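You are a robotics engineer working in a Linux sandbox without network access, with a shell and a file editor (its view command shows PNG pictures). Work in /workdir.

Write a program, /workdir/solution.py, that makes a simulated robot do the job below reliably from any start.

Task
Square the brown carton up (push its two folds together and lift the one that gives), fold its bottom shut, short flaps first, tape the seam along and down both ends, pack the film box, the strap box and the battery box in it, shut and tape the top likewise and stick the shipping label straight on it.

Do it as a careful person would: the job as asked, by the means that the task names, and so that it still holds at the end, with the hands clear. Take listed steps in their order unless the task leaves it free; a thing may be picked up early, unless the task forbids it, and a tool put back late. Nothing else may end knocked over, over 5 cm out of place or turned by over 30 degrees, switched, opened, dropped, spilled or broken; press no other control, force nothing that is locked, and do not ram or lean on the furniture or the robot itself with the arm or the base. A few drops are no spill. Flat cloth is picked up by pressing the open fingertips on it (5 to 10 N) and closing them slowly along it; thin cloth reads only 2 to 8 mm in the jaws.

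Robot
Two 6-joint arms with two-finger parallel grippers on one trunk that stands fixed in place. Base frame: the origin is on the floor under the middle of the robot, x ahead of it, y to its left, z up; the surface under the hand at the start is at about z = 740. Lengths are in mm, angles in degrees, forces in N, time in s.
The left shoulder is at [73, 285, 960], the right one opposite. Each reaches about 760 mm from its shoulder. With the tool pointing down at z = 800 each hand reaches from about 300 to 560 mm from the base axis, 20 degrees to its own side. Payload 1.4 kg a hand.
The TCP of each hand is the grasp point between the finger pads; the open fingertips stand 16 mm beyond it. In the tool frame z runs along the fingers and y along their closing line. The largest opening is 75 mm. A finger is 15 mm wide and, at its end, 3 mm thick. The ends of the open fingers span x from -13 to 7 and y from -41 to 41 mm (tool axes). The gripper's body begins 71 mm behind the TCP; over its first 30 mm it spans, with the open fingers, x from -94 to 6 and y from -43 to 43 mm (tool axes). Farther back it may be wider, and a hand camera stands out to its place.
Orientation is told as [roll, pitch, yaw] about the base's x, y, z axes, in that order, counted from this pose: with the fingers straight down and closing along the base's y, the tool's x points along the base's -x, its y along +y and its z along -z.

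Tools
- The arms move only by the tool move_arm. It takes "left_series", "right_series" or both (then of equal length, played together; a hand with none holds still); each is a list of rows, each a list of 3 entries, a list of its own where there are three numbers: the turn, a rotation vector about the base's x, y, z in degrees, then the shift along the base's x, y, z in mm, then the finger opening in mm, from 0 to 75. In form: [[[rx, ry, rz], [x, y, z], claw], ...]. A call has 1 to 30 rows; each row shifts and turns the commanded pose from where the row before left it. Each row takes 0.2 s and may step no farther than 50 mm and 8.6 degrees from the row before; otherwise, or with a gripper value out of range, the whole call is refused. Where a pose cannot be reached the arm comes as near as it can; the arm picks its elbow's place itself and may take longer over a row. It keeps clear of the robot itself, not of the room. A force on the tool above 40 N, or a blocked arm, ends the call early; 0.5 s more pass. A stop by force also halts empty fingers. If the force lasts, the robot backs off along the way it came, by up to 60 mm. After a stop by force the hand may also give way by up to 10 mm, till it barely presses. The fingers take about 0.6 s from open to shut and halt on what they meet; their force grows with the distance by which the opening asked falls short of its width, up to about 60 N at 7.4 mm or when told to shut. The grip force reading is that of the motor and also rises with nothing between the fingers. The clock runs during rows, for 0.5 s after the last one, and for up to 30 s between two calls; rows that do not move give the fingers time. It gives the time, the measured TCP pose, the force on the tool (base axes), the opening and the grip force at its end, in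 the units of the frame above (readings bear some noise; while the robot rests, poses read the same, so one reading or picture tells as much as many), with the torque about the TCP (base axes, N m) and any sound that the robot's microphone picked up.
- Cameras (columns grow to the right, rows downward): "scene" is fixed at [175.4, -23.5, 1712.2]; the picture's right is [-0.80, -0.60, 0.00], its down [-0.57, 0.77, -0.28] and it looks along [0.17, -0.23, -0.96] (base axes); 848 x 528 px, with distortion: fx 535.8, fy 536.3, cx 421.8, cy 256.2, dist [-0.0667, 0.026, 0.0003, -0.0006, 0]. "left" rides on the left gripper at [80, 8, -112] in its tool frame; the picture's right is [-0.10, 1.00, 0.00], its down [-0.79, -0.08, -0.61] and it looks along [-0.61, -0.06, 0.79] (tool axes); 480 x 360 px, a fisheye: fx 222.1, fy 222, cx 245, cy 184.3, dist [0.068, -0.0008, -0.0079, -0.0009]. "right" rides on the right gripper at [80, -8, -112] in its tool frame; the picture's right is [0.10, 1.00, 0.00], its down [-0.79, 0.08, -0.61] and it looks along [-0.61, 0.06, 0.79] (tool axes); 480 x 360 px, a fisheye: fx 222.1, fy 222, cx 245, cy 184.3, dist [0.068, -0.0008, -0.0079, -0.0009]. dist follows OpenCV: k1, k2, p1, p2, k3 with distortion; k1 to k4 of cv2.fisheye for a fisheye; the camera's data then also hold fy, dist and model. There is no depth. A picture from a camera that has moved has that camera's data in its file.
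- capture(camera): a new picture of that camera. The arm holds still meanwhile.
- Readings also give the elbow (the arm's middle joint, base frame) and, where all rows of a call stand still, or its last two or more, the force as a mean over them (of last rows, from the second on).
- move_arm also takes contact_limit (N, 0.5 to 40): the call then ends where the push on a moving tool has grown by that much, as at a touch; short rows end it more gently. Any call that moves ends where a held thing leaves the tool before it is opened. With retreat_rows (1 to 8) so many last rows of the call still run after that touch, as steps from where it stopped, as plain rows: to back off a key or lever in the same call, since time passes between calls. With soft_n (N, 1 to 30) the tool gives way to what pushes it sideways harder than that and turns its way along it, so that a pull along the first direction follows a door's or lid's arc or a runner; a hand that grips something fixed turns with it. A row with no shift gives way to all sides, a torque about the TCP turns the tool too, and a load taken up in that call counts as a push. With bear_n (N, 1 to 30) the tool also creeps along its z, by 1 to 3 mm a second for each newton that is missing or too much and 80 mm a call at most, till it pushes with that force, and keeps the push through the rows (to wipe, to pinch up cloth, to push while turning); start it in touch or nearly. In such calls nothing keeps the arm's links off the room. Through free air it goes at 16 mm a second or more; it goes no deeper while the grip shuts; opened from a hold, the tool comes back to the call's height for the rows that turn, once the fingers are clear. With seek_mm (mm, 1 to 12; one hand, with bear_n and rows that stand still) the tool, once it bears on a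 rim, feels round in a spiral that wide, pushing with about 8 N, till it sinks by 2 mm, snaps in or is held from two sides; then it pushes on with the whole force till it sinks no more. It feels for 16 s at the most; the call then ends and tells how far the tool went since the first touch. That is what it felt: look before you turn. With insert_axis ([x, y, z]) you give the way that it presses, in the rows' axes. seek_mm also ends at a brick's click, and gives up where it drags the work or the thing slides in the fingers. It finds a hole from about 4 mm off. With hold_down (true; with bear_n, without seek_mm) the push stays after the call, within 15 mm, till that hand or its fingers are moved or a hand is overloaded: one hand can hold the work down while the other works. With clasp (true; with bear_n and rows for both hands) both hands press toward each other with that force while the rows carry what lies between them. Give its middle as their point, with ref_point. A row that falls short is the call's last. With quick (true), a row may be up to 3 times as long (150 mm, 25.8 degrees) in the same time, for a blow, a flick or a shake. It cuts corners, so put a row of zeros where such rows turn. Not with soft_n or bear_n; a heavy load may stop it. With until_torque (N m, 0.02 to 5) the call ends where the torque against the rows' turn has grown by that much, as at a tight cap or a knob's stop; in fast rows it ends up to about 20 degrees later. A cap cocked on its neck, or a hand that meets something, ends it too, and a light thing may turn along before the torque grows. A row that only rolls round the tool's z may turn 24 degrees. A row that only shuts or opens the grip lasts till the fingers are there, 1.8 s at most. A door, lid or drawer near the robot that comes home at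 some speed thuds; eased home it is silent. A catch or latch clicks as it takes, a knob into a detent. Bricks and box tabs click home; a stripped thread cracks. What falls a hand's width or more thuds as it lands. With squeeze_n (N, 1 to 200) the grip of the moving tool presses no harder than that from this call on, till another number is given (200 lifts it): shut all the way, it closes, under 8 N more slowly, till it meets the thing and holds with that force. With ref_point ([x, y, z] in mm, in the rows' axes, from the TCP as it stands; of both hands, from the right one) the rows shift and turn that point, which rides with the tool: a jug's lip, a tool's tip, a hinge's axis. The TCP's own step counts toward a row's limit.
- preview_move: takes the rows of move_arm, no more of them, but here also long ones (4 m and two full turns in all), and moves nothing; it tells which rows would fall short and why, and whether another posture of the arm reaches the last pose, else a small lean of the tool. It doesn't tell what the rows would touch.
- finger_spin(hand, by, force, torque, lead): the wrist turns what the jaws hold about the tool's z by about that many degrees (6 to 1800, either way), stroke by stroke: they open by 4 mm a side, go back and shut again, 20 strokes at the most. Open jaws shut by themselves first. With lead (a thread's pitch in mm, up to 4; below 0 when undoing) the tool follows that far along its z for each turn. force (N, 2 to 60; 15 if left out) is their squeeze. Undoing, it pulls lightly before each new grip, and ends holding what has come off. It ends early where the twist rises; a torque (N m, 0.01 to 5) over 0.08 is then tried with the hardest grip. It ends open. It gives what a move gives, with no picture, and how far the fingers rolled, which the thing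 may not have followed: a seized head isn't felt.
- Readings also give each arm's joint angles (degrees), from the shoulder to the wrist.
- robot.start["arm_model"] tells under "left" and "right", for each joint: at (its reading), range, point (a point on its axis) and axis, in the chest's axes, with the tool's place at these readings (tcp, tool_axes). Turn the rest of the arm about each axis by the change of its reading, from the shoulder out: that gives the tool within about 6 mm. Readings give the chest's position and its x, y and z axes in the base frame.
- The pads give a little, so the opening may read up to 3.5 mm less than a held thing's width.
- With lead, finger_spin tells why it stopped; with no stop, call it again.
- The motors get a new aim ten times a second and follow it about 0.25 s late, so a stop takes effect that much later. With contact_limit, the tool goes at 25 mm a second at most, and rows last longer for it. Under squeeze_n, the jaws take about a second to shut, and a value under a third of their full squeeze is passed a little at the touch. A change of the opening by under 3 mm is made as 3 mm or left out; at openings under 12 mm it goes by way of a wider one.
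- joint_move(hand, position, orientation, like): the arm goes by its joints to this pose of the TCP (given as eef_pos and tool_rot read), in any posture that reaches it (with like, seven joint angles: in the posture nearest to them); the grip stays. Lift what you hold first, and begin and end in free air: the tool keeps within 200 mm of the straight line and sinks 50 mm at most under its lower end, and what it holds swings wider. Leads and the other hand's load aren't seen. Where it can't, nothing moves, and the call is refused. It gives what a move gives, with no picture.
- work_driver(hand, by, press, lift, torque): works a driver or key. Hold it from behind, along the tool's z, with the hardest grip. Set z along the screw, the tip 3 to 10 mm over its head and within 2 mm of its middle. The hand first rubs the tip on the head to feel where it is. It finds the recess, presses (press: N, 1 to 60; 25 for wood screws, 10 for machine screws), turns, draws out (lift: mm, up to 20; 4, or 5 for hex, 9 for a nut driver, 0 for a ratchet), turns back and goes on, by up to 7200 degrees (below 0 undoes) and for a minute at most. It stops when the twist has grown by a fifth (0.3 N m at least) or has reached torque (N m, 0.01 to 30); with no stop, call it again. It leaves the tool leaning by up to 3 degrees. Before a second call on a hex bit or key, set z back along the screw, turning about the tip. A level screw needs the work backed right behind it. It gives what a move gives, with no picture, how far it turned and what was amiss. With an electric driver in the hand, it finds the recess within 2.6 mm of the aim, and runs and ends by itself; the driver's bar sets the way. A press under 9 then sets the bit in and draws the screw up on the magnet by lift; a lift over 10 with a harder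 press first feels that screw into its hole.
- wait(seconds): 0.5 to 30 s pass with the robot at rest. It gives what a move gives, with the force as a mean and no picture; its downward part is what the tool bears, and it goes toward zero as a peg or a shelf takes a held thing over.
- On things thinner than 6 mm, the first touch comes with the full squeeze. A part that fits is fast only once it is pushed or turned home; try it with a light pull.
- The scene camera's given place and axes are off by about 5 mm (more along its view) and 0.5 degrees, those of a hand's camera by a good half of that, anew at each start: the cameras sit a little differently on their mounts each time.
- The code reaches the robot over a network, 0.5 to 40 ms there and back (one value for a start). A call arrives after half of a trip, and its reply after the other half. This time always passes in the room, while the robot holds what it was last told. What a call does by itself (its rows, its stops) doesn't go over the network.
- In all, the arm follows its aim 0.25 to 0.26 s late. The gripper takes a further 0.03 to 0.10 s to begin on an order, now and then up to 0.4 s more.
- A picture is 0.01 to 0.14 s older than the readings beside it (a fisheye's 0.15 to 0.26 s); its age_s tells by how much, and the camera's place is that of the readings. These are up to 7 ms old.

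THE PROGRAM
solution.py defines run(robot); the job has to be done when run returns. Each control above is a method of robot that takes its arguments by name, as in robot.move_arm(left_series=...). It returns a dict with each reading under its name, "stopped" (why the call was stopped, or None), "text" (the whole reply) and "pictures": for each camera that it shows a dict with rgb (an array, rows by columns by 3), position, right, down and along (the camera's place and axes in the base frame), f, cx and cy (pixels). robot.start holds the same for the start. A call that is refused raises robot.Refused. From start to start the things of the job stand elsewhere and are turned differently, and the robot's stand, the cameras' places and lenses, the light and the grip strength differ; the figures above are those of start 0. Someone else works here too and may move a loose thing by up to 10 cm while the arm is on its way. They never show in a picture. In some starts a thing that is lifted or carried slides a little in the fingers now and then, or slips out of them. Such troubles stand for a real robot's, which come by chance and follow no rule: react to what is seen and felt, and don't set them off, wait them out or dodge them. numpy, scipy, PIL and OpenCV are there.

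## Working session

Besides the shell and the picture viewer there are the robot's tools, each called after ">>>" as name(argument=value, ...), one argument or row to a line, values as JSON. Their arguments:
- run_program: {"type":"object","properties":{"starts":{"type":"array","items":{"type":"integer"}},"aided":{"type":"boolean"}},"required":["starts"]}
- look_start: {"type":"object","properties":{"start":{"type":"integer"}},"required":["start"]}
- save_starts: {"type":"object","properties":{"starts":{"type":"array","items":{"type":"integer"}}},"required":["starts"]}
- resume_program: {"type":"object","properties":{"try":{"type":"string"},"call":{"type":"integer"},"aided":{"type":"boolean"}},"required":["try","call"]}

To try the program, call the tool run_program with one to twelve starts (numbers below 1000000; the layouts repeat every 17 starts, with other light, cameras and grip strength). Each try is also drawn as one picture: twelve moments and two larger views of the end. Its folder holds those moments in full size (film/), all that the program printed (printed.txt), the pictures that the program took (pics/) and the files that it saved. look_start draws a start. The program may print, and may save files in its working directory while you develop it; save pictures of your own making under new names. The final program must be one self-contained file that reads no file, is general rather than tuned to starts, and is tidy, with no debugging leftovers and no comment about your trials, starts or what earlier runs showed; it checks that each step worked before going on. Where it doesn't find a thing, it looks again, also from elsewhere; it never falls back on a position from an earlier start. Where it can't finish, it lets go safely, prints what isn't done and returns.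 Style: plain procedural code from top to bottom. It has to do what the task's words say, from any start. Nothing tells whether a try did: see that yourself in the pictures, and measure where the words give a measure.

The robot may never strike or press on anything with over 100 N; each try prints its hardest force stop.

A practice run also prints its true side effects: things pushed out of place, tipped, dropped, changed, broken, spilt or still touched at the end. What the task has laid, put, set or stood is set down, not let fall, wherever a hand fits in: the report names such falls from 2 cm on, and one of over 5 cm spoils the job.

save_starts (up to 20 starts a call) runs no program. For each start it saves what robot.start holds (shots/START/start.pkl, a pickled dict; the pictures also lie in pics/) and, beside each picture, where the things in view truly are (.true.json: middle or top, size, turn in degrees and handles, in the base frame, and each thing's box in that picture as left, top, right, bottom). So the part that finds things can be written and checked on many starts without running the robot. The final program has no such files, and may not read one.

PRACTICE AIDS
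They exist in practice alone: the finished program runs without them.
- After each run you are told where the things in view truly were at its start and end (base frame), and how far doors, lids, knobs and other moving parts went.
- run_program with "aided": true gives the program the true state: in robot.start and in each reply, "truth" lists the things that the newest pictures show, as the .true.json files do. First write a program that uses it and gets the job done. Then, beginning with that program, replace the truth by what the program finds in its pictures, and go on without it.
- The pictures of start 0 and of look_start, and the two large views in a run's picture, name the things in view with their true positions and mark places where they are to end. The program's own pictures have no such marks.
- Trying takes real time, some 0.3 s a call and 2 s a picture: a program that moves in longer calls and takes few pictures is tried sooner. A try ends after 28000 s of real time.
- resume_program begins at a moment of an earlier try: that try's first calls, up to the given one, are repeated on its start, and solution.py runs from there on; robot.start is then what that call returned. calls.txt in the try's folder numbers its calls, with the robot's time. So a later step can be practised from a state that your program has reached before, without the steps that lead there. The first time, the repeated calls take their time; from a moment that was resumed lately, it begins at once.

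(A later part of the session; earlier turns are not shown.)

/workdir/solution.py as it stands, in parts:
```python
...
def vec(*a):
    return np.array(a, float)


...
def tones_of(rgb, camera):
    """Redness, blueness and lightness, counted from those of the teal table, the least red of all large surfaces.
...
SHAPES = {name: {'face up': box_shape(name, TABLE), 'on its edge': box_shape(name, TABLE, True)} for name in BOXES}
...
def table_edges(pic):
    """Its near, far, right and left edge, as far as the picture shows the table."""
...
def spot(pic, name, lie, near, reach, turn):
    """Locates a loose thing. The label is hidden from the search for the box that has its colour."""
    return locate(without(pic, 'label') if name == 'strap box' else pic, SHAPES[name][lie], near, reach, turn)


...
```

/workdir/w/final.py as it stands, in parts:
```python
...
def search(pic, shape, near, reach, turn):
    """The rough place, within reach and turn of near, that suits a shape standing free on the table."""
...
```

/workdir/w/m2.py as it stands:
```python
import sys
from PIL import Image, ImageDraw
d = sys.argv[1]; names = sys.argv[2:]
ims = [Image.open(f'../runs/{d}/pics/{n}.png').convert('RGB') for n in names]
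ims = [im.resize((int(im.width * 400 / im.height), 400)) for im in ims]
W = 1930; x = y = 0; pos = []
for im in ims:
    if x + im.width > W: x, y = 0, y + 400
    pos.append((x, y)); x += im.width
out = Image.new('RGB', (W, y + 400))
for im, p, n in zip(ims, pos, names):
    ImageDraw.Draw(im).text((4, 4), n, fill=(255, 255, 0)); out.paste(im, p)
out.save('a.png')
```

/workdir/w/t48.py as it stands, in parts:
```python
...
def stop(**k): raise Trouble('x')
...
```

```bash
cd /workdir/w; cat > rp.py <<'EOF'
import sys, json, numpy as np
from PIL import Image
import importlib.util
spec = importlib.util.spec_from_file_location('sol', sys.argv[1]); sol = importlib.util.module_from_spec(spec); spec.loader.exec_module(sol)
S = sol.S
def load(f):
    c = json.load(open(f + '.json')); rgb = np.array(Image.open(f + '.png').convert('RGB'))
    pic = dict(c, rgb=rgb, camera=f.split('_')[-1], position=np.array(c['position']), axes=np.array([c['right'], c['down'], c['along']]).T)
    pic['tones'] = sol.tones_of(rgb, pic['camera'])
    return pic
S.teal = {}; S.things = {}
d = '../runs/135_start514/pics/'
p0 = load(d + '004_scene'); S.edges = sol.table_edges(p0); print(S.edges, p0['position'])
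for n in ('070_scene', '074_left', '077_scene', '208_scene', '219_scene', '574_scene'):
    pic = load(d + n)
    for y in (-150, -400):
        print(n, y, {lie: (np.round(p).tolist(), round(float(q), 2)) for lie in sol.SHAPES['tape gun'] for p, q in [sol.spot(pic, 'tape gun', lie, sol.vec(480, y, 0), 550, 180)]})
EOF
python3 rp.py ../solution.py; python3 m2.py 135_start514 070_scene 074_left 208_scene 219_scene; sed -n 195,235p ../runs/135_start514/calls.txt | tr '\n' ';'
```

```text
[ 210.  910. -596.  464.] [  54.3 -622.8 1396.5]
070_scene -150 {'face up': ([439.0, -488.0, 52.0], 0.57), 'face down': ([448.0, -488.0, 81.0], 0.12), 'on its roll': ([408.0, -482.0, -145.0], 0.21), 'on its nose': ([416.0, -462.0, 41.0], 0.43), 'on its roller': ([424.0, -480.0, -142.0], 0.14)}
070_scene -400 {'face up': ([427.0, -477.0, 27.0], 0.61), 'face down': ([424.0, -466.0, 31.0], 0.12), 'on its roll': ([404.0, -476.0, -150.0], 0.2), 'on its nose': ([424.0, -476.0, 0.0], 0.69), 'on its roller': ([400.0, -468.0, -2.0], 0.22)}
074_left -150 {'face up': ([352.0, -416.0, 7.0], 0.56), 'face down': ([358.0, -428.0, 25.0], 0.33), 'on its roll': ([370.0, -349.0, 112.0], 0.26), 'on its nose': ([346.0, -288.0, -82.0], 0.02), 'on its roller': ([337.0, -358.0, 66.0], 0.13)}
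074_left -400 {'face up': ([352.0, -418.0, 7.0], 0.55), 'face down': ([358.0, -428.0, 24.0], 0.33), 'on its roll': ([324.0, -343.0, 66.0], 0.19), 'on its nose': ([348.0, -288.0, -63.0], 0.07), 'on its roller': ([337.0, -360.0, 66.0], 0.14)}
077_scene -150 {'face up': ([439.0, -488.0, 52.0], 0.58), 'face down': ([448.0, -489.0, 84.0], 0.12), 'on its roll': ([408.0, -486.0, -142.0], 0.2), 'on its nose': ([416.0, -462.0, 41.0], 0.43), 'on its roller': ([424.0, -480.0, -142.0], 0.14)}
077_scene -400 {'face up': ([427.0, -477.0, 27.0], 0.61), 'face down': ([456.0, -413.0, -71.0], 0.15), 'on its roll': ([411.0, -486.0, -140.0], 0.2), 'on its nose': ([424.0, -476.0, 0.0], 0.69), 'on its roller': ([401.0, -471.0, -2.0], 0.24)}
208_scene -150 {'face up': ([441.0, -489.0, 55.0], 0.59), 'face down': ([444.0, -488.0, 76.0], 0.12), 'on its roll': ([408.0, -484.0, -142.0], 0.2), 'on its nose': ([414.0, -461.0, 38.0], 0.46), 'on its roller': ([424.0, -475.0, -143.0], 0.15)}
208_scene -400 {'face up': ([428.0, -480.0, 31.0], 0.63), 'face down': ([437.0, -484.0, 63.0], 0.12), 'on its roll': ([404.0, -476.0, -156.0], 0.2), 'on its nose': ([424.0, -476.0, 0.0], 0.69), 'on its roller': ([400.0, -468.0, -2.0], 0.22)}
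219_scene -150 {'face up': ([438.0, -488.0, 50.0], 0.6), 'face down': ([454.0, -491.0, 92.0], 0.1), 'on its roll': ([408.0, -482.0, -145.0], 0.2), 'on its nose': ([414.0, -461.0, 38.0], 0.45), 'on its roller': ([424.0, -480.0, -142.0], 0.14)}
219_scene -400 {'face up': ([428.0, -480.0, 31.0], 0.63), 'face down': ([437.0, -484.0, 63.0], 0.12), 'on its roll': ([404.0, -476.0, -156.0], 0.2), 'on its nose': ([424.0, -476.0, 0.0], 0.7), 'on its roller': ([400.0, -468.0, -2.0], 0.22)}
574_scene -150 {'face up': ([438.0, -487.0, 50.0], 0.6), 'face down': ([444.0, -488.0, 76.0], 0.12), 'on its roll': ([408.0, -484.0, -142.0], 0.2), 'on its nose': ([414.0, -461.0, 38.0], 0.46), 'on its roller': ([424.0, -477.0, -145.0], 0.15)}
574_scene -400 {'face up': ([428.0, -480.0, 31.0], 0.63), 'face down': ([437.0, -484.0, 63.0], 0.12), 'on its roll': ([404.0, -476.0, -156.0], 0.2), 'on its nose': ([424.0, -476.0, 0.0], 0.69), 'on its roller': ([400.0, -468.0, -2.0], 0.22)}
195 452.1 s move_arm;196 453.6 s move_arm;197 459.1 s move_arm;198 459.2 s capture;199 465.7 s move_arm;200 467.4 s move_arm;201 469.3 s move_arm;202 471.2 s move_arm;203 475.4 s move_arm;204 477.3 s move_arm;205 479.0 s move_arm;206 480.6 s move_arm;207 486.1 s move_arm;208 486.1 s capture;209 492.6 s move_arm;210 494.3 s move_arm;211 496.2 s move_arm;212 498.1 s move_arm;213 502.3 s move_arm;214 504.2 s move_arm;215 505.9 s move_arm;216 507.4 s move_arm;217 513.0 s move_arm;218 513.0 s capture;219 519.5 s move_arm;220 521.2 s move_arm;221 523.1 s move_arm;222 525.0 s move_arm;223 529.2 s move_arm;224 531.1 s move_arm;225 532.8 s move_arm;226 534.5 s move_arm;227 540.3 s move_arm;228 540.3 s capture;229 546.9 s move_arm;230 548.6 s move_arm;231 550.5 s move_arm;232 552.5 s move_arm;233 556.6 s move_arm;234 558.7 s move_arm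;235 560.5 s move_arm;
```

View /workdir/w/a.png

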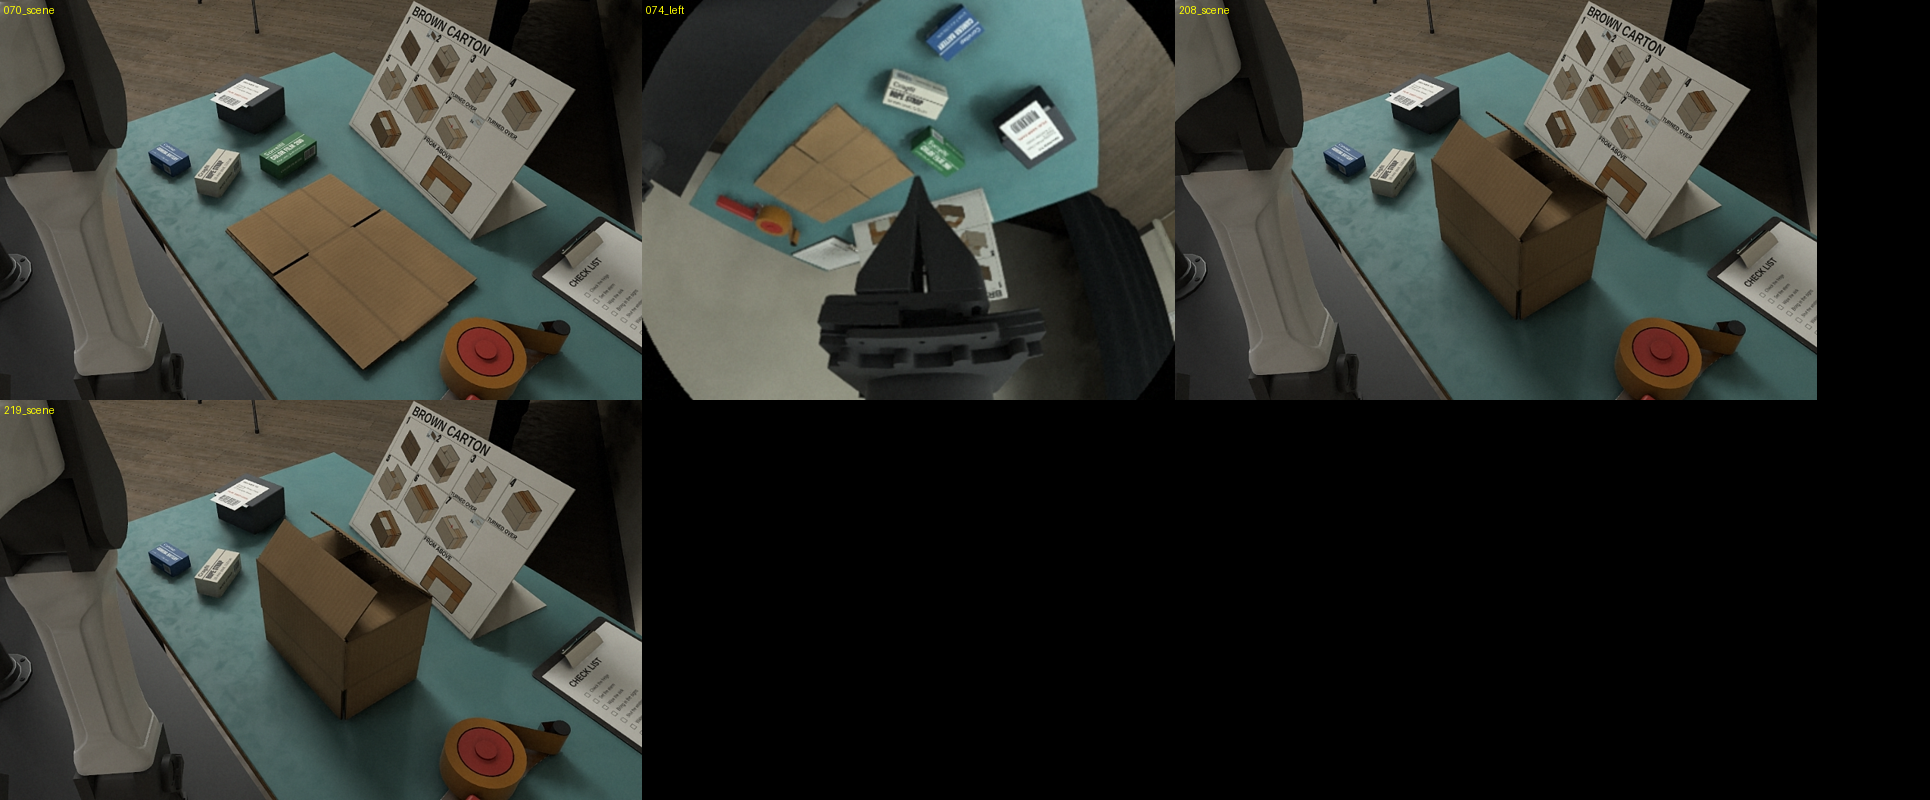

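```bash
cd /workdir/runs; grep -n "def versus" -A16 ../w/dbg.py; grep -h "see tape gun" 133_start*/log.txt | head -70 | cut -c1-110; sed -n 1,200p ../w/t97.py | head -70
```

```text
63:def versus(name,place,quality,pic,key=None,shapes=None):
64-    if place is None: print('  see',name,'nothing');return
65-    t=D.truth.get({'label':'shipping label','tape gun':'red tape gun'}.get(name,name))
66-    if name=='carton':
67-        tr=ang()
68-        if D.shots and key!=0: crop(pic,vec(*place[:2],850),250,'see',overlay(pic,shapes[key],place))
69-    else: tr=f"true {I(t.get('centre',t.get('top')))} {t['yaw']}" if t else ''
70-    print(f"  see {name} {pic['camera']} {I(place)} q{quality:.2f} {key if key is not None else ''}",tr)
71-
72-def pivot(stage):
73-    if D.dry or not D.shots: return
74-    take('scene');t=D.truth.get('brown carton');w=D.truth.get('brown carton back wall');o=''
75-    if t and w:
76-        a,b=vec(*t['centre']),vec(*w['centre']);u=unit(b-a);v=np.cross(u,Rz(stage[1])[:,1]);v=-v
77-        o=f"theta {atan(u[2],-u[0]):.0f} mid {I((a+b)/2)} grip "+' '.join(I([(fingertips(h)-(a+b)/2)@k for k in (u,v)]) for h in HANDS)
78-    print('  P',I(stage[0]),stage[2],o,'Fy',I([S.reply[h+'_wrist_force'][1] for h in HANDS]))
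79-
  see tape gun scene [350 -664 10] q0.72  
  see tape gun scene [350 -664 10] q0.72  
  see tape gun right [354 -664 10] q0.71  true [364 -666 769] 10.0
  see tape gun scene [352 -722 126] q0.74 face down 
  see tape gun right [360 -730 126] q0.17  true [363 -726 767] 127.0
  see tape gun scene [352 -722 126] q0.74 face down 
  see tape gun scene [386 -675 10] q0.72  
  see tape gun right [394 -677 10] q0.65  true [399 -676 769] 10.0
  see tape gun scene [358 -660 10] q0.72  
  see tape gun right [361 -660 10] q0.72  true [371 -662 769] 10.0
  see tape gun scene [341 -762 102] q0.55 on its roll 
  see tape gun right [513 -78 4] q0.25 on its nose below 
  see tape gun right [555 -18 -30] q0.25 on its nose 
  see tape gun right [345 -766 104] q0.40 on its roll below true [352 -761 789] 102.0
  see tape gun right [698 -652 -146] q0.25 face down true [352 -761 789] 102.0
  see tape gun right [343 -769 102] q0.53 on its roll below true [352 -761 789] 102.0
  see tape gun right [344 -769 103] q0.54 on its roll true [352 -761 789] 102.0
  see tape gun left [214 272 180] q0.00  below 
  see tape gun left [382 -828 -112] q0.25  
  see tape gun right [514 -83 5] q0.25 on its nose below 
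  see tape gun right [554 -13 -35] q0.25 on its nose 
  see tape gun right [470 -145 4] q0.20 on its roll below 
  see tape gun right [582 -168 160] q0.25 on its roll 
  see tape gun left [279 355 70] q0.24 face down below 
  see tape gun left [732 -112 -18] q0.25 face down 
  see tape gun scene [287 -682 102] q0.57 on its roll 
  see tape gun right [492 -113 -16] q0.25 on its nose below true [297 -681 789] 102.0
  see tape gun right [556 -10 -32] q0.25 on its nose true [297 -681 789] 102.0
  see tape gun right [291 -686 105] q0.52 on its roll below true [297 -681 789] 102.0
  see tape gun right [292 -686 105] q0.52 on its roll true [297 -681 789] 102.0
  see tape gun right [292 -682 104] q0.66 on its roll below true [297 -681 789] 102.0
  see tape gun scene [254 -687 124] q0.75 face down 
  see tape gun right [260 -698 126] q0.30  true [265 -692 767] 126.0
  see tape gun scene [254 -687 124] q0.75 face down 
  see tape gun scene [399 -678 8] q0.72  
  see tape gun right [410 -682 8] q0.72  true [413 -680 769] 7.0
  see tape gun scene [358 -664 10] q0.72  
  see tape gun right [362 -662 11] q0.69  true [372 -665 769] 11.0
  see tape gun scene [368 -696 91] q0.60 on its roll 
  see tape gun right [514 -82 6] q0.25 on its nose below true [380 -694 789] 91.0
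  see tape gun right [560 -8 -34] q0.25 on its nose true [380 -694 789] 91.0
  see tape gun right [371 -697 94] q0.46 on its roll below true [380 -694 789] 91.0
  see tape gun right [346 -642 -12] q0.32 on its nose true [380 -694 789] 91.0
  see tape gun right [372 -694 93] q0.56 on its roll below true [380 -694 789] 91.0
  see tape gun right [372 -694 94] q0.57 on its roll true [380 -694 789] 91.0
  see tape gun left [209 270 180] q0.00  below 
  see tape gun left [180 -954 -152] q0.25 face down 
  see tape gun right [509 -76 5] q0.25 on its nose below true [380 -694 789] 91.0
  see tape gun right [554 -11 -34] q0.25 on its nose true [380 -694 789] 91.0
  see tape gun right [451 -150 8] q0.20 on its roll below 
  see tape gun right [656 -684 73] q0.25 face down 
  see tape gun left [279 354 70] q0.24 face down below 
  see tape gun left [738 -115 -20] q0.25 face down 
  see tape gun scene [374 -643 102] q0.73  
  see tape gun right [378 -650 102] q0.19  true [388 -642 769] 101.0
  see tape gun scene [374 -643 102] q0.73  
  see tape gun scene [370 -668 12] q0.72  
  see tape gun scene [515 -660 11] q0.80  
  see tape gun scene [515 -660 11] q0.79  
  see tape gun right [518 -662 11] q0.69  true [514 -666 769] 10.0
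  see tape gun scene [434 -468 135] q0.34 on its nose 
  see tape gun right [460 -473 155] q0.66 on its roll below true [435 -473 827] 134.0
  see tape gun scene [374 -517 -179] q0.71 face down 
  see tape gun right [381 -513 -182] q0.37  true [377 -518 767] -180.0
  see tape gun scene [537 -650 11] q0.79  
  see tape gun right [542 -650 11] q0.43  true [536 -656 769] 10.0
  see tape gun scene [520 -650 13] q0.79  
  see tape gun right [526 -650 12] q0.47  true [519 -656 769] 12.0
  see tape gun scene [513 -650 14] q0.79  
  see tape gun right [517 -651 13] q0.67  true [512 -656 769] 12.0
import job,dbg
from job import *
def tidy():
    for k in range(2):
        try: shift_gun(handy(S.gun_home));return True
        except Trouble as t: print('Trying',t);let_go()
def test():
    see_standing();tidy();keep=S.hinge
    for k in range(3):
        try:
            take_gun()
            carry_gun(at_handle(S.things['tape gun'], 60), over_gun(S.things['tape gun']), speed=15)
            S.hinge=(UPRIGHT,BOTTOM_UP,BOTTOM_UP)[k]
            carry_gun(beside_carton())
            if k==2: move(speed=15,right=at_roller(S.carton,-160,-40,108))
            S.load['right']=None;grip(5,right=26);wait(2);grip(right=60)
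        except Trouble as t:
            print('Trying',t)
            with suppress(Trouble): put_gun_down()
            let_go()
        S.hinge=keep;print('DROP',k,I(S.carton))
        if not tidy(): return print('LOST')
def run(robot):
    job.STEPS[4:]=[('test',test)];dbg.begin(job,robot,99,True,False)
```

```bash
cd /workdir/runs; python3 - <<'EOF'
import re, glob, collections, numpy as np
rows = collections.defaultdict(list)
for f in glob.glob('1[12][0-9]_start*/log.txt') + glob.glob('13[0-3]_start*/log.txt'):
    for l in open(f):
        m = re.match(r'\s+see tape gun (\w+) \[(\S+) (\S+) (\S+)\] q(\S+) (face down|on its \w+|)\s*(below)?\s*(true \[(\S+) (\S+) (\S+)\] (\S+))?', l)
        if not m: continue
        cam, x, y, yaw, q, lie, below = m.groups()[:7]
        if cam != 'scene' and not below: continue
        lie = lie or 'face up'
        ok = '?'
        if m.group(8):
            tx, ty, tz, tyaw = map(float, m.groups()[8:])
            tl = 'face up' if tz == 769 else 'face down' if tz in (766, 767) else 'edge'
            ok = 'ok' if (tl == lie or (tl == 'edge' and lie.startswith('on'))) and np.hypot(float(x) - tx, float(y) - ty) < 40 else 'WRONG(' + tl + ')'
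        rows[cam, lie, ok].append(float(q))
for k in sorted(rows):
    v = np.array(rows[k]); print(k, len(v), np.round(np.percentile(v, (0, 5, 25, 50, 75, 95, 100)), 2))
EOF
```

```text
('left', 'face down', '?') 237 [0.   0.02 0.24 0.25 0.25 0.25 0.25]
('left', 'face down', 'WRONG(edge)') 1 [0.24 0.24 0.24 0.24 0.24 0.24 0.24]
('left', 'face up', '?') 10 [0. 0. 0. 0. 0. 0. 0.]
('left', 'face up', 'WRONG(edge)') 1 [0. 0. 0. 0. 0. 0. 0.]
('left', 'on its nose', '?') 4 [0.23 0.23 0.23 0.24 0.25 0.25 0.25]
('left', 'on its roll', '?') 1 [0.03 0.03 0.03 0.03 0.03 0.03 0.03]
('right', 'face down', '?') 126 [0.05 0.15 0.17 0.25 0.25 0.25 0.25]
('right', 'face down', 'WRONG(edge)') 4 [0.25 0.25 0.25 0.25 0.25 0.25 0.25]
('right', 'face down', 'WRONG(face up)') 3 [0.22 0.22 0.22 0.23 0.24 0.24 0.24]
('right', 'face down', 'ok') 21 [0.32 0.41 0.55 0.63 0.71 0.77 0.78]
('right', 'face up', '?') 26 [0.22 0.22 0.24 0.25 0.27 0.28 0.28]
('right', 'face up', 'WRONG(edge)') 2 [0.13 0.13 0.14 0.16 0.17 0.18 0.18]
('right', 'face up', 'ok') 40 [0.57 0.6  0.72 0.74 0.75 0.78 0.79]
('right', 'on its nose', '?') 63 [0.13 0.14 0.24 0.25 0.25 0.25 0.25]
('right', 'on its nose', 'WRONG(edge)') 5 [0.25 0.25 0.25 0.25 0.25 0.25 0.25]
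('right', 'on its nose', 'WRONG(face up)') 2 [0.11 0.12 0.15 0.2  0.24 0.27 0.28]
('right', 'on its roll', '?') 52 [0.   0.01 0.2  0.25 0.36 0.39 0.4 ]
('right', 'on its roll', 'WRONG(edge)') 6 [0.18 0.19 0.23 0.25 0.25 0.25 0.25]
('right', 'on its roll', 'WRONG(face up)') 3 [0.19 0.19 0.2  0.22 0.24 0.26 0.27]
('right', 'on its roll', 'ok') 39 [0.16 0.42 0.48 0.51 0.56 0.74 0.8 ]
('right', 'on its roller', '?') 59 [0.01 0.01 0.01 0.01 0.04 0.25 0.25]
('right', 'on its roller', 'WRONG(edge)') 3 [0.13 0.14 0.18 0.23 0.23 0.23 0.23]
('right', 'on its roller', 'WRONG(face down)') 8 [0.24 0.24 0.24 0.24 0.24 0.25 0.25]
('right', 'on its roller', 'ok') 2 [0.52 0.52 0.52 0.52 0.52 0.52 0.52]
('scene', 'face down', '?') 111 [0.22 0.22 0.25 0.25 0.74 0.82 0.84]
('scene', 'face down', 'ok') 11 [0.25 0.47 0.72 0.75 0.82 0.83 0.83]
('scene', 'face up', '?') 586 [0.22 0.44 0.74 0.79 0.8  0.81 0.83]
('scene', 'face up', 'WRONG(edge)') 1 [0.41 0.41 0.41 0.41 0.41 0.41 0.41]
('scene', 'on its nose', '?') 46 [0.34 0.39 0.39 0.4  0.55 0.55 0.55]
('scene', 'on its roll', '?') 31 [0.25 0.25 0.42 0.52 0.57 0.8  0.82]
('scene', 'on its roll', 'ok') 1 [0.46 0.46 0.46 0.46 0.46 0.46 0.46]
('scene', 'on its roller', '?') 5 [0.26 0.28 0.37 0.52 0.65 0.68 0.69]
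('scene', 'on its roller', 'ok') 1 [0.69 0.69 0.69 0.69 0.69 0.69 0.69]
```

```bash
cd /workdir/w; ls ../runs/135_start512/pics | grep png | sort -n | awk -F_ '$1>290 && $1<420' | tr '\n' ' '; sed -n 1640,1692p ../solution.py; awk '$1>=300 && $1<=420' ../runs/135_start512/calls.txt | tr '\n' ';'
```

```text
308_scene.png 311_scene.png 316_scene.png 320_scene.png 330_scene.png 333_scene.png 341_scene.png 353_scene.png 356_scene.png 364_scene.png 376_scene.png 379_scene.png 387_scene.png 397_scene.png 400_scene.png 408_scene.png     see_carton({'lying': lying_carton(90, 55)})
    middle, R = frame_of(S.carton)(-35, 0, 0), rpy(0, -15, 20)
    approach(right=tip(middle + 965 * UP, R, claw=0))
    for z, stance in ((900, 'bottom up'), (878, 'on its side')):
        move(speed=10, rest=2, right=tip(middle + z * UP, R))
        if lag('right')[2] > 9:
            break
    else:
        stance = 'upright'
    move(speed=20, right=tip(middle + 965 * UP, R))
    if stance != 'on its side':
        S.carton, S.hinge = vec(*middle[:2], S.carton[2]), UPRIGHT if stance == 'upright' else BOTTOM_UP
        S.flaps = dict.fromkeys(S.flaps, 0 if stance == 'upright' else 90)
        see_standing()
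    return stance


def lying_place():
    return vec(max(S.work[0] + 15, 430), S.work[1], 0)


def turn_over():
    """Tilts the carton onto its side, and from there onto its taped bottom."""
    for _ in range(5):
        stance = feel_stance()
        if stance == 'upright':
            S.height = 1010
            return stand_at(S.work)
        if stance == 'bottom up':
            stand_at(S.work)
            tilt_over(lying_place(), 129, 38, HALF_WIDTH)
        elif astray(lying_place()):
            slide_to(lying_place(), TABLE + 70)
        else:
            tilt_over(S.work, HALF_WIDTH, 21, 55)
    raise Trouble('it keeps falling back')


def work_place(wanted=(430, -180)):
    """Where, near the wanted place, the carton can stand and turn freely, with both hands reaching it."""
    def merit(place):
        ways = [('left', at_short_flap('left', place, -25, 55, 25)), ('left', at_short_flap('left', place, 22, -34, 8)),
                ('left', at_long_flap(place, 1, 0)), ('right', at_roller(place, -150, -40, 108)),
                ('left', clasp('left', vec(*place[:2], 792), 0, 0, 50, 124))]
        reach = min(leeway(h, way) for h, way in ways)
        lying = frame_of(place, TABLE)(block(np.linspace(-125, 100, 6), (-HALF_LENGTH, HALF_LENGTH), (0,)))
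        free = min(room(vec(*place[:2], TABLE)[None]) - 145, room(lying) - 20, 10)
        return min(free, reach) - np.hypot(*(place[:2] - wanted)) / 12

    distances = {max(min(x, S.edges[0] + 240), S.edges[0] + 95, 400) for x in range(400, 451, 10)}
    return max((vec(x, y, 0) for x in distances for y in range(-180, -330, -10)), key=merit)


300 667.2 s move_arm;301 667.2 s capture;302 669.6 s move_arm;303 671.1 s move_arm;304 672.6 s move_arm;305 674.0 s move_arm;306 680.6 s move_arm;307 682.4 s move_arm;308 684.9 s move_arm;309 685.0 s capture;310 686.6 s move_arm;311 689.4 s move_arm;312 690.2 s joint_move;313 690.9 s joint_move;314 692.2 s move_arm;315 693.5 s move_arm;316 694.8 s move_arm;317 696.3 s move_arm;318 698.2 s move_arm;319 704.9 s move_arm;320 706.5 s move_arm;321 706.5 s capture;322 710.5 s move_arm;323 712.1 s move_arm;324 712.1 s capture;325 714.5 s move_arm;326 716.0 s move_arm;327 717.5 s move_arm;328 718.8 s move_arm;329 725.4 s move_arm;330 727.1 s move_arm;331 729.6 s move_arm;332 729.6 s capture;333 731.2 s move_arm;334 734.0 s move_arm;335 734.7 s joint_move;336 735.5 s joint_move;337 736.8 s move_arm;338 738.1 s move_arm;339 739.4 s move_arm;340 741.1 s move_arm;341 743.1 s move_arm;342 749.6 s move_arm;343 751.3 s move_arm;344 751.4 s capture;345 755.4 s move_arm;346 757.0 s move_arm;347 757.0 s capture;348 759.4 s move_arm;349 760.9 s move_arm;350 762.4 s move_arm;351 763.7 s move_arm;352 770.3 s move_arm;353 771.6 s move_arm;354 774.1 s move_arm;355 774.1 s capture;356 775.9 s move_arm;357 778.0 s move_arm;358 779.8 s move_arm;359 780.9 s move_arm;360 782.8 s move_arm;361 784.1 s move_arm;362 786.1 s move_arm;363 792.6 s move_arm;364 793.9 s move_arm;365 793.9 s capture;366 798.0 s move_arm;367 799.5 s move_arm;368 799.5 s capture;369 801.9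 s move_arm;370 803.4 s move_arm;371 804.9 s move_arm;372 806.3 s move_arm;373 812.8 s move_arm;374 814.5 s move_arm;375 817.0 s move_arm;376 817.1 s capture;377 818.6 s move_arm;378 821.5 s move_arm;379 822.2 s joint_move;380 822.9 s joint_move;381 824.2 s move_arm;382 825.5 s move_arm;383 826.9 s move_arm;384 828.2 s move_arm;385 830.1 s move_arm;386 836.6 s move_arm;387 838.2 s move_arm;388 838.2 s capture;389 842.3 s move_arm;390 843.8 s move_arm;391 843.8 s capture;392 846.2 s move_arm;393 847.7 s move_arm;394 849.2 s move_arm;395 850.5 s move_arm;396 857.1 s move_arm;397 858.8 s move_arm;398 861.3 s move_arm;399 861.3 s capture;400 863.0 s move_arm;401 865.3 s move_arm;402 869.9 s move_arm;403 872.0 s move_arm;404 874.0 s move_arm;405 875.6 s move_arm;406 877.5 s move_arm;407 884.0 s move_arm;408 885.3 s move_arm;409 885.4 s capture;410 889.6 s move_arm;411 891.1 s move_arm;412 891.1 s capture;413 893.5 s move_arm;414 895.0 s move_arm;415 896.5 s move_arm;416 897.8 s move_arm;417 901.7 s move_arm;418 901.7 s capture;419 901.9 s capture;420 902.0 s capture;
```

```bash
cd /workdir/w; python3 m2.py 135_start512 308_scene 311_scene 320_scene 330_scene 353_scene 364_scene 376_scene 397_scene 400_scene; cat > /workdir/solution.py <<'EOF'
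def run(robot):
    print(robot.start['stopped'])
    print(robot.start['text'])
EOF
```

```text
(no output)
```

View /workdir/w/a.png

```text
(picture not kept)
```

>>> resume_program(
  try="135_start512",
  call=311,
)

```text
start 512: the program ran to its end; ended at 689 s after 0 calls; force stops 0; side effects: order right is still touched; order left is still touched; picture: runs/136_start512/film.png
truly, at the start (base frame, mm): brown carton middle [450.0, -255.0, 742.0], turned -90.0 degrees; film box middle [575.0, -94.0, 759.0], turned 159.0 degrees; brown carton inside top [405.0, -255.0, 818.0], turned -90.0 degrees; strap box middle [371.0, -16.0, 760.0], turned -1.0 degrees; battery box middle [455.0, 103.0, 755.0], turned -18.0 degrees; shipping label middle [555.0, 50.0, 815.0], turned -90.0 degrees; brown carton front bottom flap middle [361.0, -255.0, 742.0], turned to 0.0 degrees (shut 90.0, open 0.0); brown carton left bottom flap middle [365.0, -220.0, 748.0], turned to 0.0 degrees (shut 90.0, open 0.0); brown carton back bottom flap middle [361.0, -405.0, 751.0], turned to 0.0 degrees (shut 90.0, open 0.0); brown carton left wall middle [450.0, -220.0, 748.0], turned to 2.0 degrees (shut 90.0, open 0.0); brown carton back wall middle [450.0, -405.0, 751.0], turned to 178.0 degrees (shut 90.0, open 0.0); brown carton front top flap middle [539.0, -255.0, 742.0], turned to 0.0 degrees (shut 90.0, open 0.0); brown carton left top flap middle [535.0, -220.0, 748.0], turned to 0.0 degrees (shut 90.0, open 0.0); brown carton back top flap middle [539.0, -405.0, 751.0], turned to 0.0 degrees (shut 90.0, open 0.0); red tape gun middle [464.0, -666.0, 769.0], turned 10.0 degrees
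truly, at the end (base frame, mm): brown carton middle [444.0, -252.0, 742.0], turned 89.0 degrees; film box middle [576.0, -93.0, 759.0], turned 160.0 degrees; brown carton inside top [489.0, -252.0, 819.0], turned 89.0 degrees; strap box middle [371.0, -16.0, 760.0], turned -1.0 degrees; battery box middle [455.0, 103.0, 755.0], turned -18.0 degrees; shipping label middle [555.0, 50.0, 815.0], turned -90.0 degrees; brown carton right wall middle [446.0, -137.0, 820.0], turned to 87.4 degrees (shut 90.0, open 0.0); brown carton left wall middle [444.0, -360.0, 819.0], turned to 87.4 degrees (shut 90.0, open 0.0); brown carton left top flap middle [359.0, -359.0, 819.0], turned to 1.2 degrees (shut 90.0, open 0.0); brown carton right top flap middle [361.0, -136.0, 820.0], turned to -0.0 degrees (shut 90.0, open 0.0); brown carton left bottom flap middle [491.0, -323.0, 817.0], turned to 89.9 degrees (shut 90.0, open 0.0); brown carton back wall middle [445.0, -246.0, 896.0], turned to 92.6 degrees (shut 90.0, open 0.0); brown carton back top flap middle [357.0, -245.0, 897.0], turned to -0.9 degrees (shut 90.0, open 0.0); brown carton front top flap middle [356.0, -251.0, 744.0], turned to 0.9 degrees (shut 90.0, open 0.0); brown carton back bottom flap middle [496.0, -246.0, 858.0], turned to 89.8 degrees (shut 90.0, open 0.0); brown carton front bottom flap middle [495.0, -252.0, 780.0], turned to 90.2 degrees (shut 90.0, open 0.0)
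truly, parts that move: brown carton front bottom flap turns from 90 (shut) to 0 (open) degrees: 0 at the start, 0 to 90.3 on the way, 90.2 at the end; brown carton left bottom flap turns from 90 (shut) to 0 (open) degrees: 0 at the start, 0 to 156.4 on the way, 89.9 at the end; brown carton back bottom flap turns from 90 (shut) to 0 (open) degrees: 0 at the start, -12.1 to 90.1 on the way, 89.8 at the end; brown carton left wall turns from 90 (shut) to 0 (open) degrees: 2 at the start, 2 to 135 on the way, 87.4 at the end; brown carton back wall turns from 90 (shut) to 0 (open) degrees: 178 at the start, 45 to 178 on the way, 92.6 at the end; brown carton front top flap turns from 90 (shut) to 0 (open) degrees: 0 at the start, 0 to 6.7 on the way, 0.9 at the end; brown carton left top flap turns from 90 (shut) to 0 (open) degrees: 0 at the start, 0 to 2 on the way, 1.2 at the end; brown carton back top flap turns from 90 (shut) to 0 (open) degrees: 0 at the start, -4.8 to 1.9 on the way, -0.9 at the end
stopped in row 9 (left hand): the arm was blocked; the commanded pose is now the measured one
time: 689.4
left_eef_pos: [388.9, -137.7, 855.2]
left_tool_rot: [-50.0, -54.7, 13.6]
left_wrist_force: [0.1, 1.2, -0.8]
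left_mean force: [-2.43, 15.13, -0.09]
left_torque: [-0.11, -0.03, -0.02]
left_width: 0.0
left_grasp_force: 43.1
left_joint angles: [54.0, 36.0, 0.0, 117.7, -41.3, 101.1, 33.0]
left_elbow: [162.9, 158.2, 1174.1]
right_eef_pos: [403.1, -374.0, 814.4]
right_tool_rot: [38.8, -74.0, -3.0]
right_wrist_force: [-0.7, -0.3, -1.6]
right_mean force: [-0.92, -12.63, -0.11]
right_torque: [0.02, -0.05, 0.04]
right_width: 0.0
right_grasp_force: 43.3
right_joint angles: [-37.4, 32.4, 0.0, 146.5, -49.7, 19.9, -27.3]
right_elbow: [188.0, -397.9, 1183.2]
left joints allow a turn about the tool's z of: [150.0, -80.0]
right joints allow a turn about the tool's z of: [150.0, -90.0]
chest position: [-0.1, 0.0, 959.9]
chest axes: [[1.0, 0.0, 0.0], [0.0, 1.0, 0.0], [0.0, 0.0, 1.0]]
stops so far: 2
stopped in row 9 (left hand): the arm was blocked; the commanded pose is now the measured one
```

```bash
cd /workdir/w; cp sol_v11.py /workdir/solution.py
```

```text
(no output)
```

```bash
cd /workdir/w; sed -n '/^def carry_clasped/,/^def astray/p' job.py; cd ../runs; python3 - <<'EOF'
import re, glob, collections
tot = collections.Counter(); stop = collections.Counter(); ex = []
for f in sorted(glob.glob('1[12][0-9]_start*/log.txt')):
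    L = open(f).read().split('\n')
    for i, l in enumerate(L):
        if l.startswith('clasp'):
            m = re.search(r'\] (\S+)$', l)
            if not m: continue
            k = round(float(m.group(1)) * 2) / 2
            tot[k] += 1
            for j in range(i + 1, min(i + 7, len(L))):
                if L[j].startswith('clasp') or L[j].startswith('  see'): break
                if L[j].startswith('STOP'):
                    stop[k] += 1; ex.append((f[:12], l, j - i, L[j][:70])); break
print(sorted(tot.items())); print(sorted(stop.items()))
for e in ex[-30:]: print(e)
EOF
```

```text
def carry_clasped(path, half, push):
    """Both hands clasp the carton and go through a row of middles, yaws and tilts."""
    def freedom(h, pitch, dip):
        return min(leeway(h, clasp(h, middle, yaw, pitch + tilt, dip, half + 10)) for middle, yaw, tilt in path)

    def both(middle, yaw, tilt, out=0, push=0):
        return {h: clasp(h, middle, yaw, pitch + tilt, dip, half + out, push) for h, (pitch, dip) in holding.items()}

    postures = [(pitch, dip) for pitch in range(-90, 30, 5) for dip in (35, 45, 55)]
    holding = {h: max(postures, key=lambda posture: freedom(h, *posture)) for h in HANDS}
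    push = min(push, *[66 / softness(h, way, vec(0, 1, 0)) for h, way in both(*path[0]).items()])
    print('clasp', holding, I([freedom(h, *holding[h]) for h in HANDS]), round(push, 1))  # DEV
    (middle, yaw, tilt), (end, last_yaw, last_tilt) = path[0], path[-1]
    approach(**both(middle + 60 * UP, yaw, last_tilt / 6, 45))
    move(speed=15, **both(*path[0], 25))
    move(speed=8, rest=2, **together(both(*path[0]), both(*path[0], 0, push)))
    pivot(path[0])  # DEV
    move(speed=10, turn=4, rest=4, **together(*[both(*stage, 0, push) for stage in path[1:-1]]))
    pivot(path[-2])  # DEV
    move(speed=8, rest=1, **both(*path[-1], 0, push))
    pivot(path[-1]); shot('carried')  # DEV
    move(speed=8, rest=1, **together(both(*path[-1], 0, 2), both(*path[-1], 25)))
    move(speed=20, **both(end + 50 * UP, last_yaw, last_tilt * 2 / 3, 60))


def astray(goal):
[(8.5, 145), (9.5, 5), (10.0, 19), (10.5, 55), (11.0, 109)]
[(8.5, 5), (9.5, 1), (10.0, 1)]
('113_start223', "clasp {'left': (-55, 55), 'right': (-75, 55)} [29 38] 9.7", 1, 'STOP row 9 (left hand): the arm was blocked')
('113_start223', "clasp {'left': (-55, 55), 'right': (-25, 55)} [64 95] 8.5", 2, 'STOP row 10 (left hand): the arm was blocked')
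('117_start240', "clasp {'left': (-45, 45), 'right': (-20, 55)} [83 94] 8.5", 3, 'STOP row 4 (left hand): the arm was blocked')
('118_start257', "clasp {'left': (-55, 55), 'right': (-30, 55)} [65 90] 8.5", 2, 'STOP row 10 (left hand): the arm was blocked (hand on something outsid')
('129_start410', "clasp {'left': (-55, 55), 'right': (-75, 55)} [31 39] 9.8", 1, 'STOP row 9 (left hand): the arm was blocked')
('129_start410', "clasp {'left': (-30, 55), 'right': (-30, 55)} [84 86] 8.5", 2, 'STOP row 14 (left hand): the arm was blocked (hand on something outsid')
('129_start424', "clasp {'left': (-10, 55), 'right': (-30, 55)} [104 36] 8.5", 2, "STOP ['right hand out of reach, approached as far as the arm can: row ")
```

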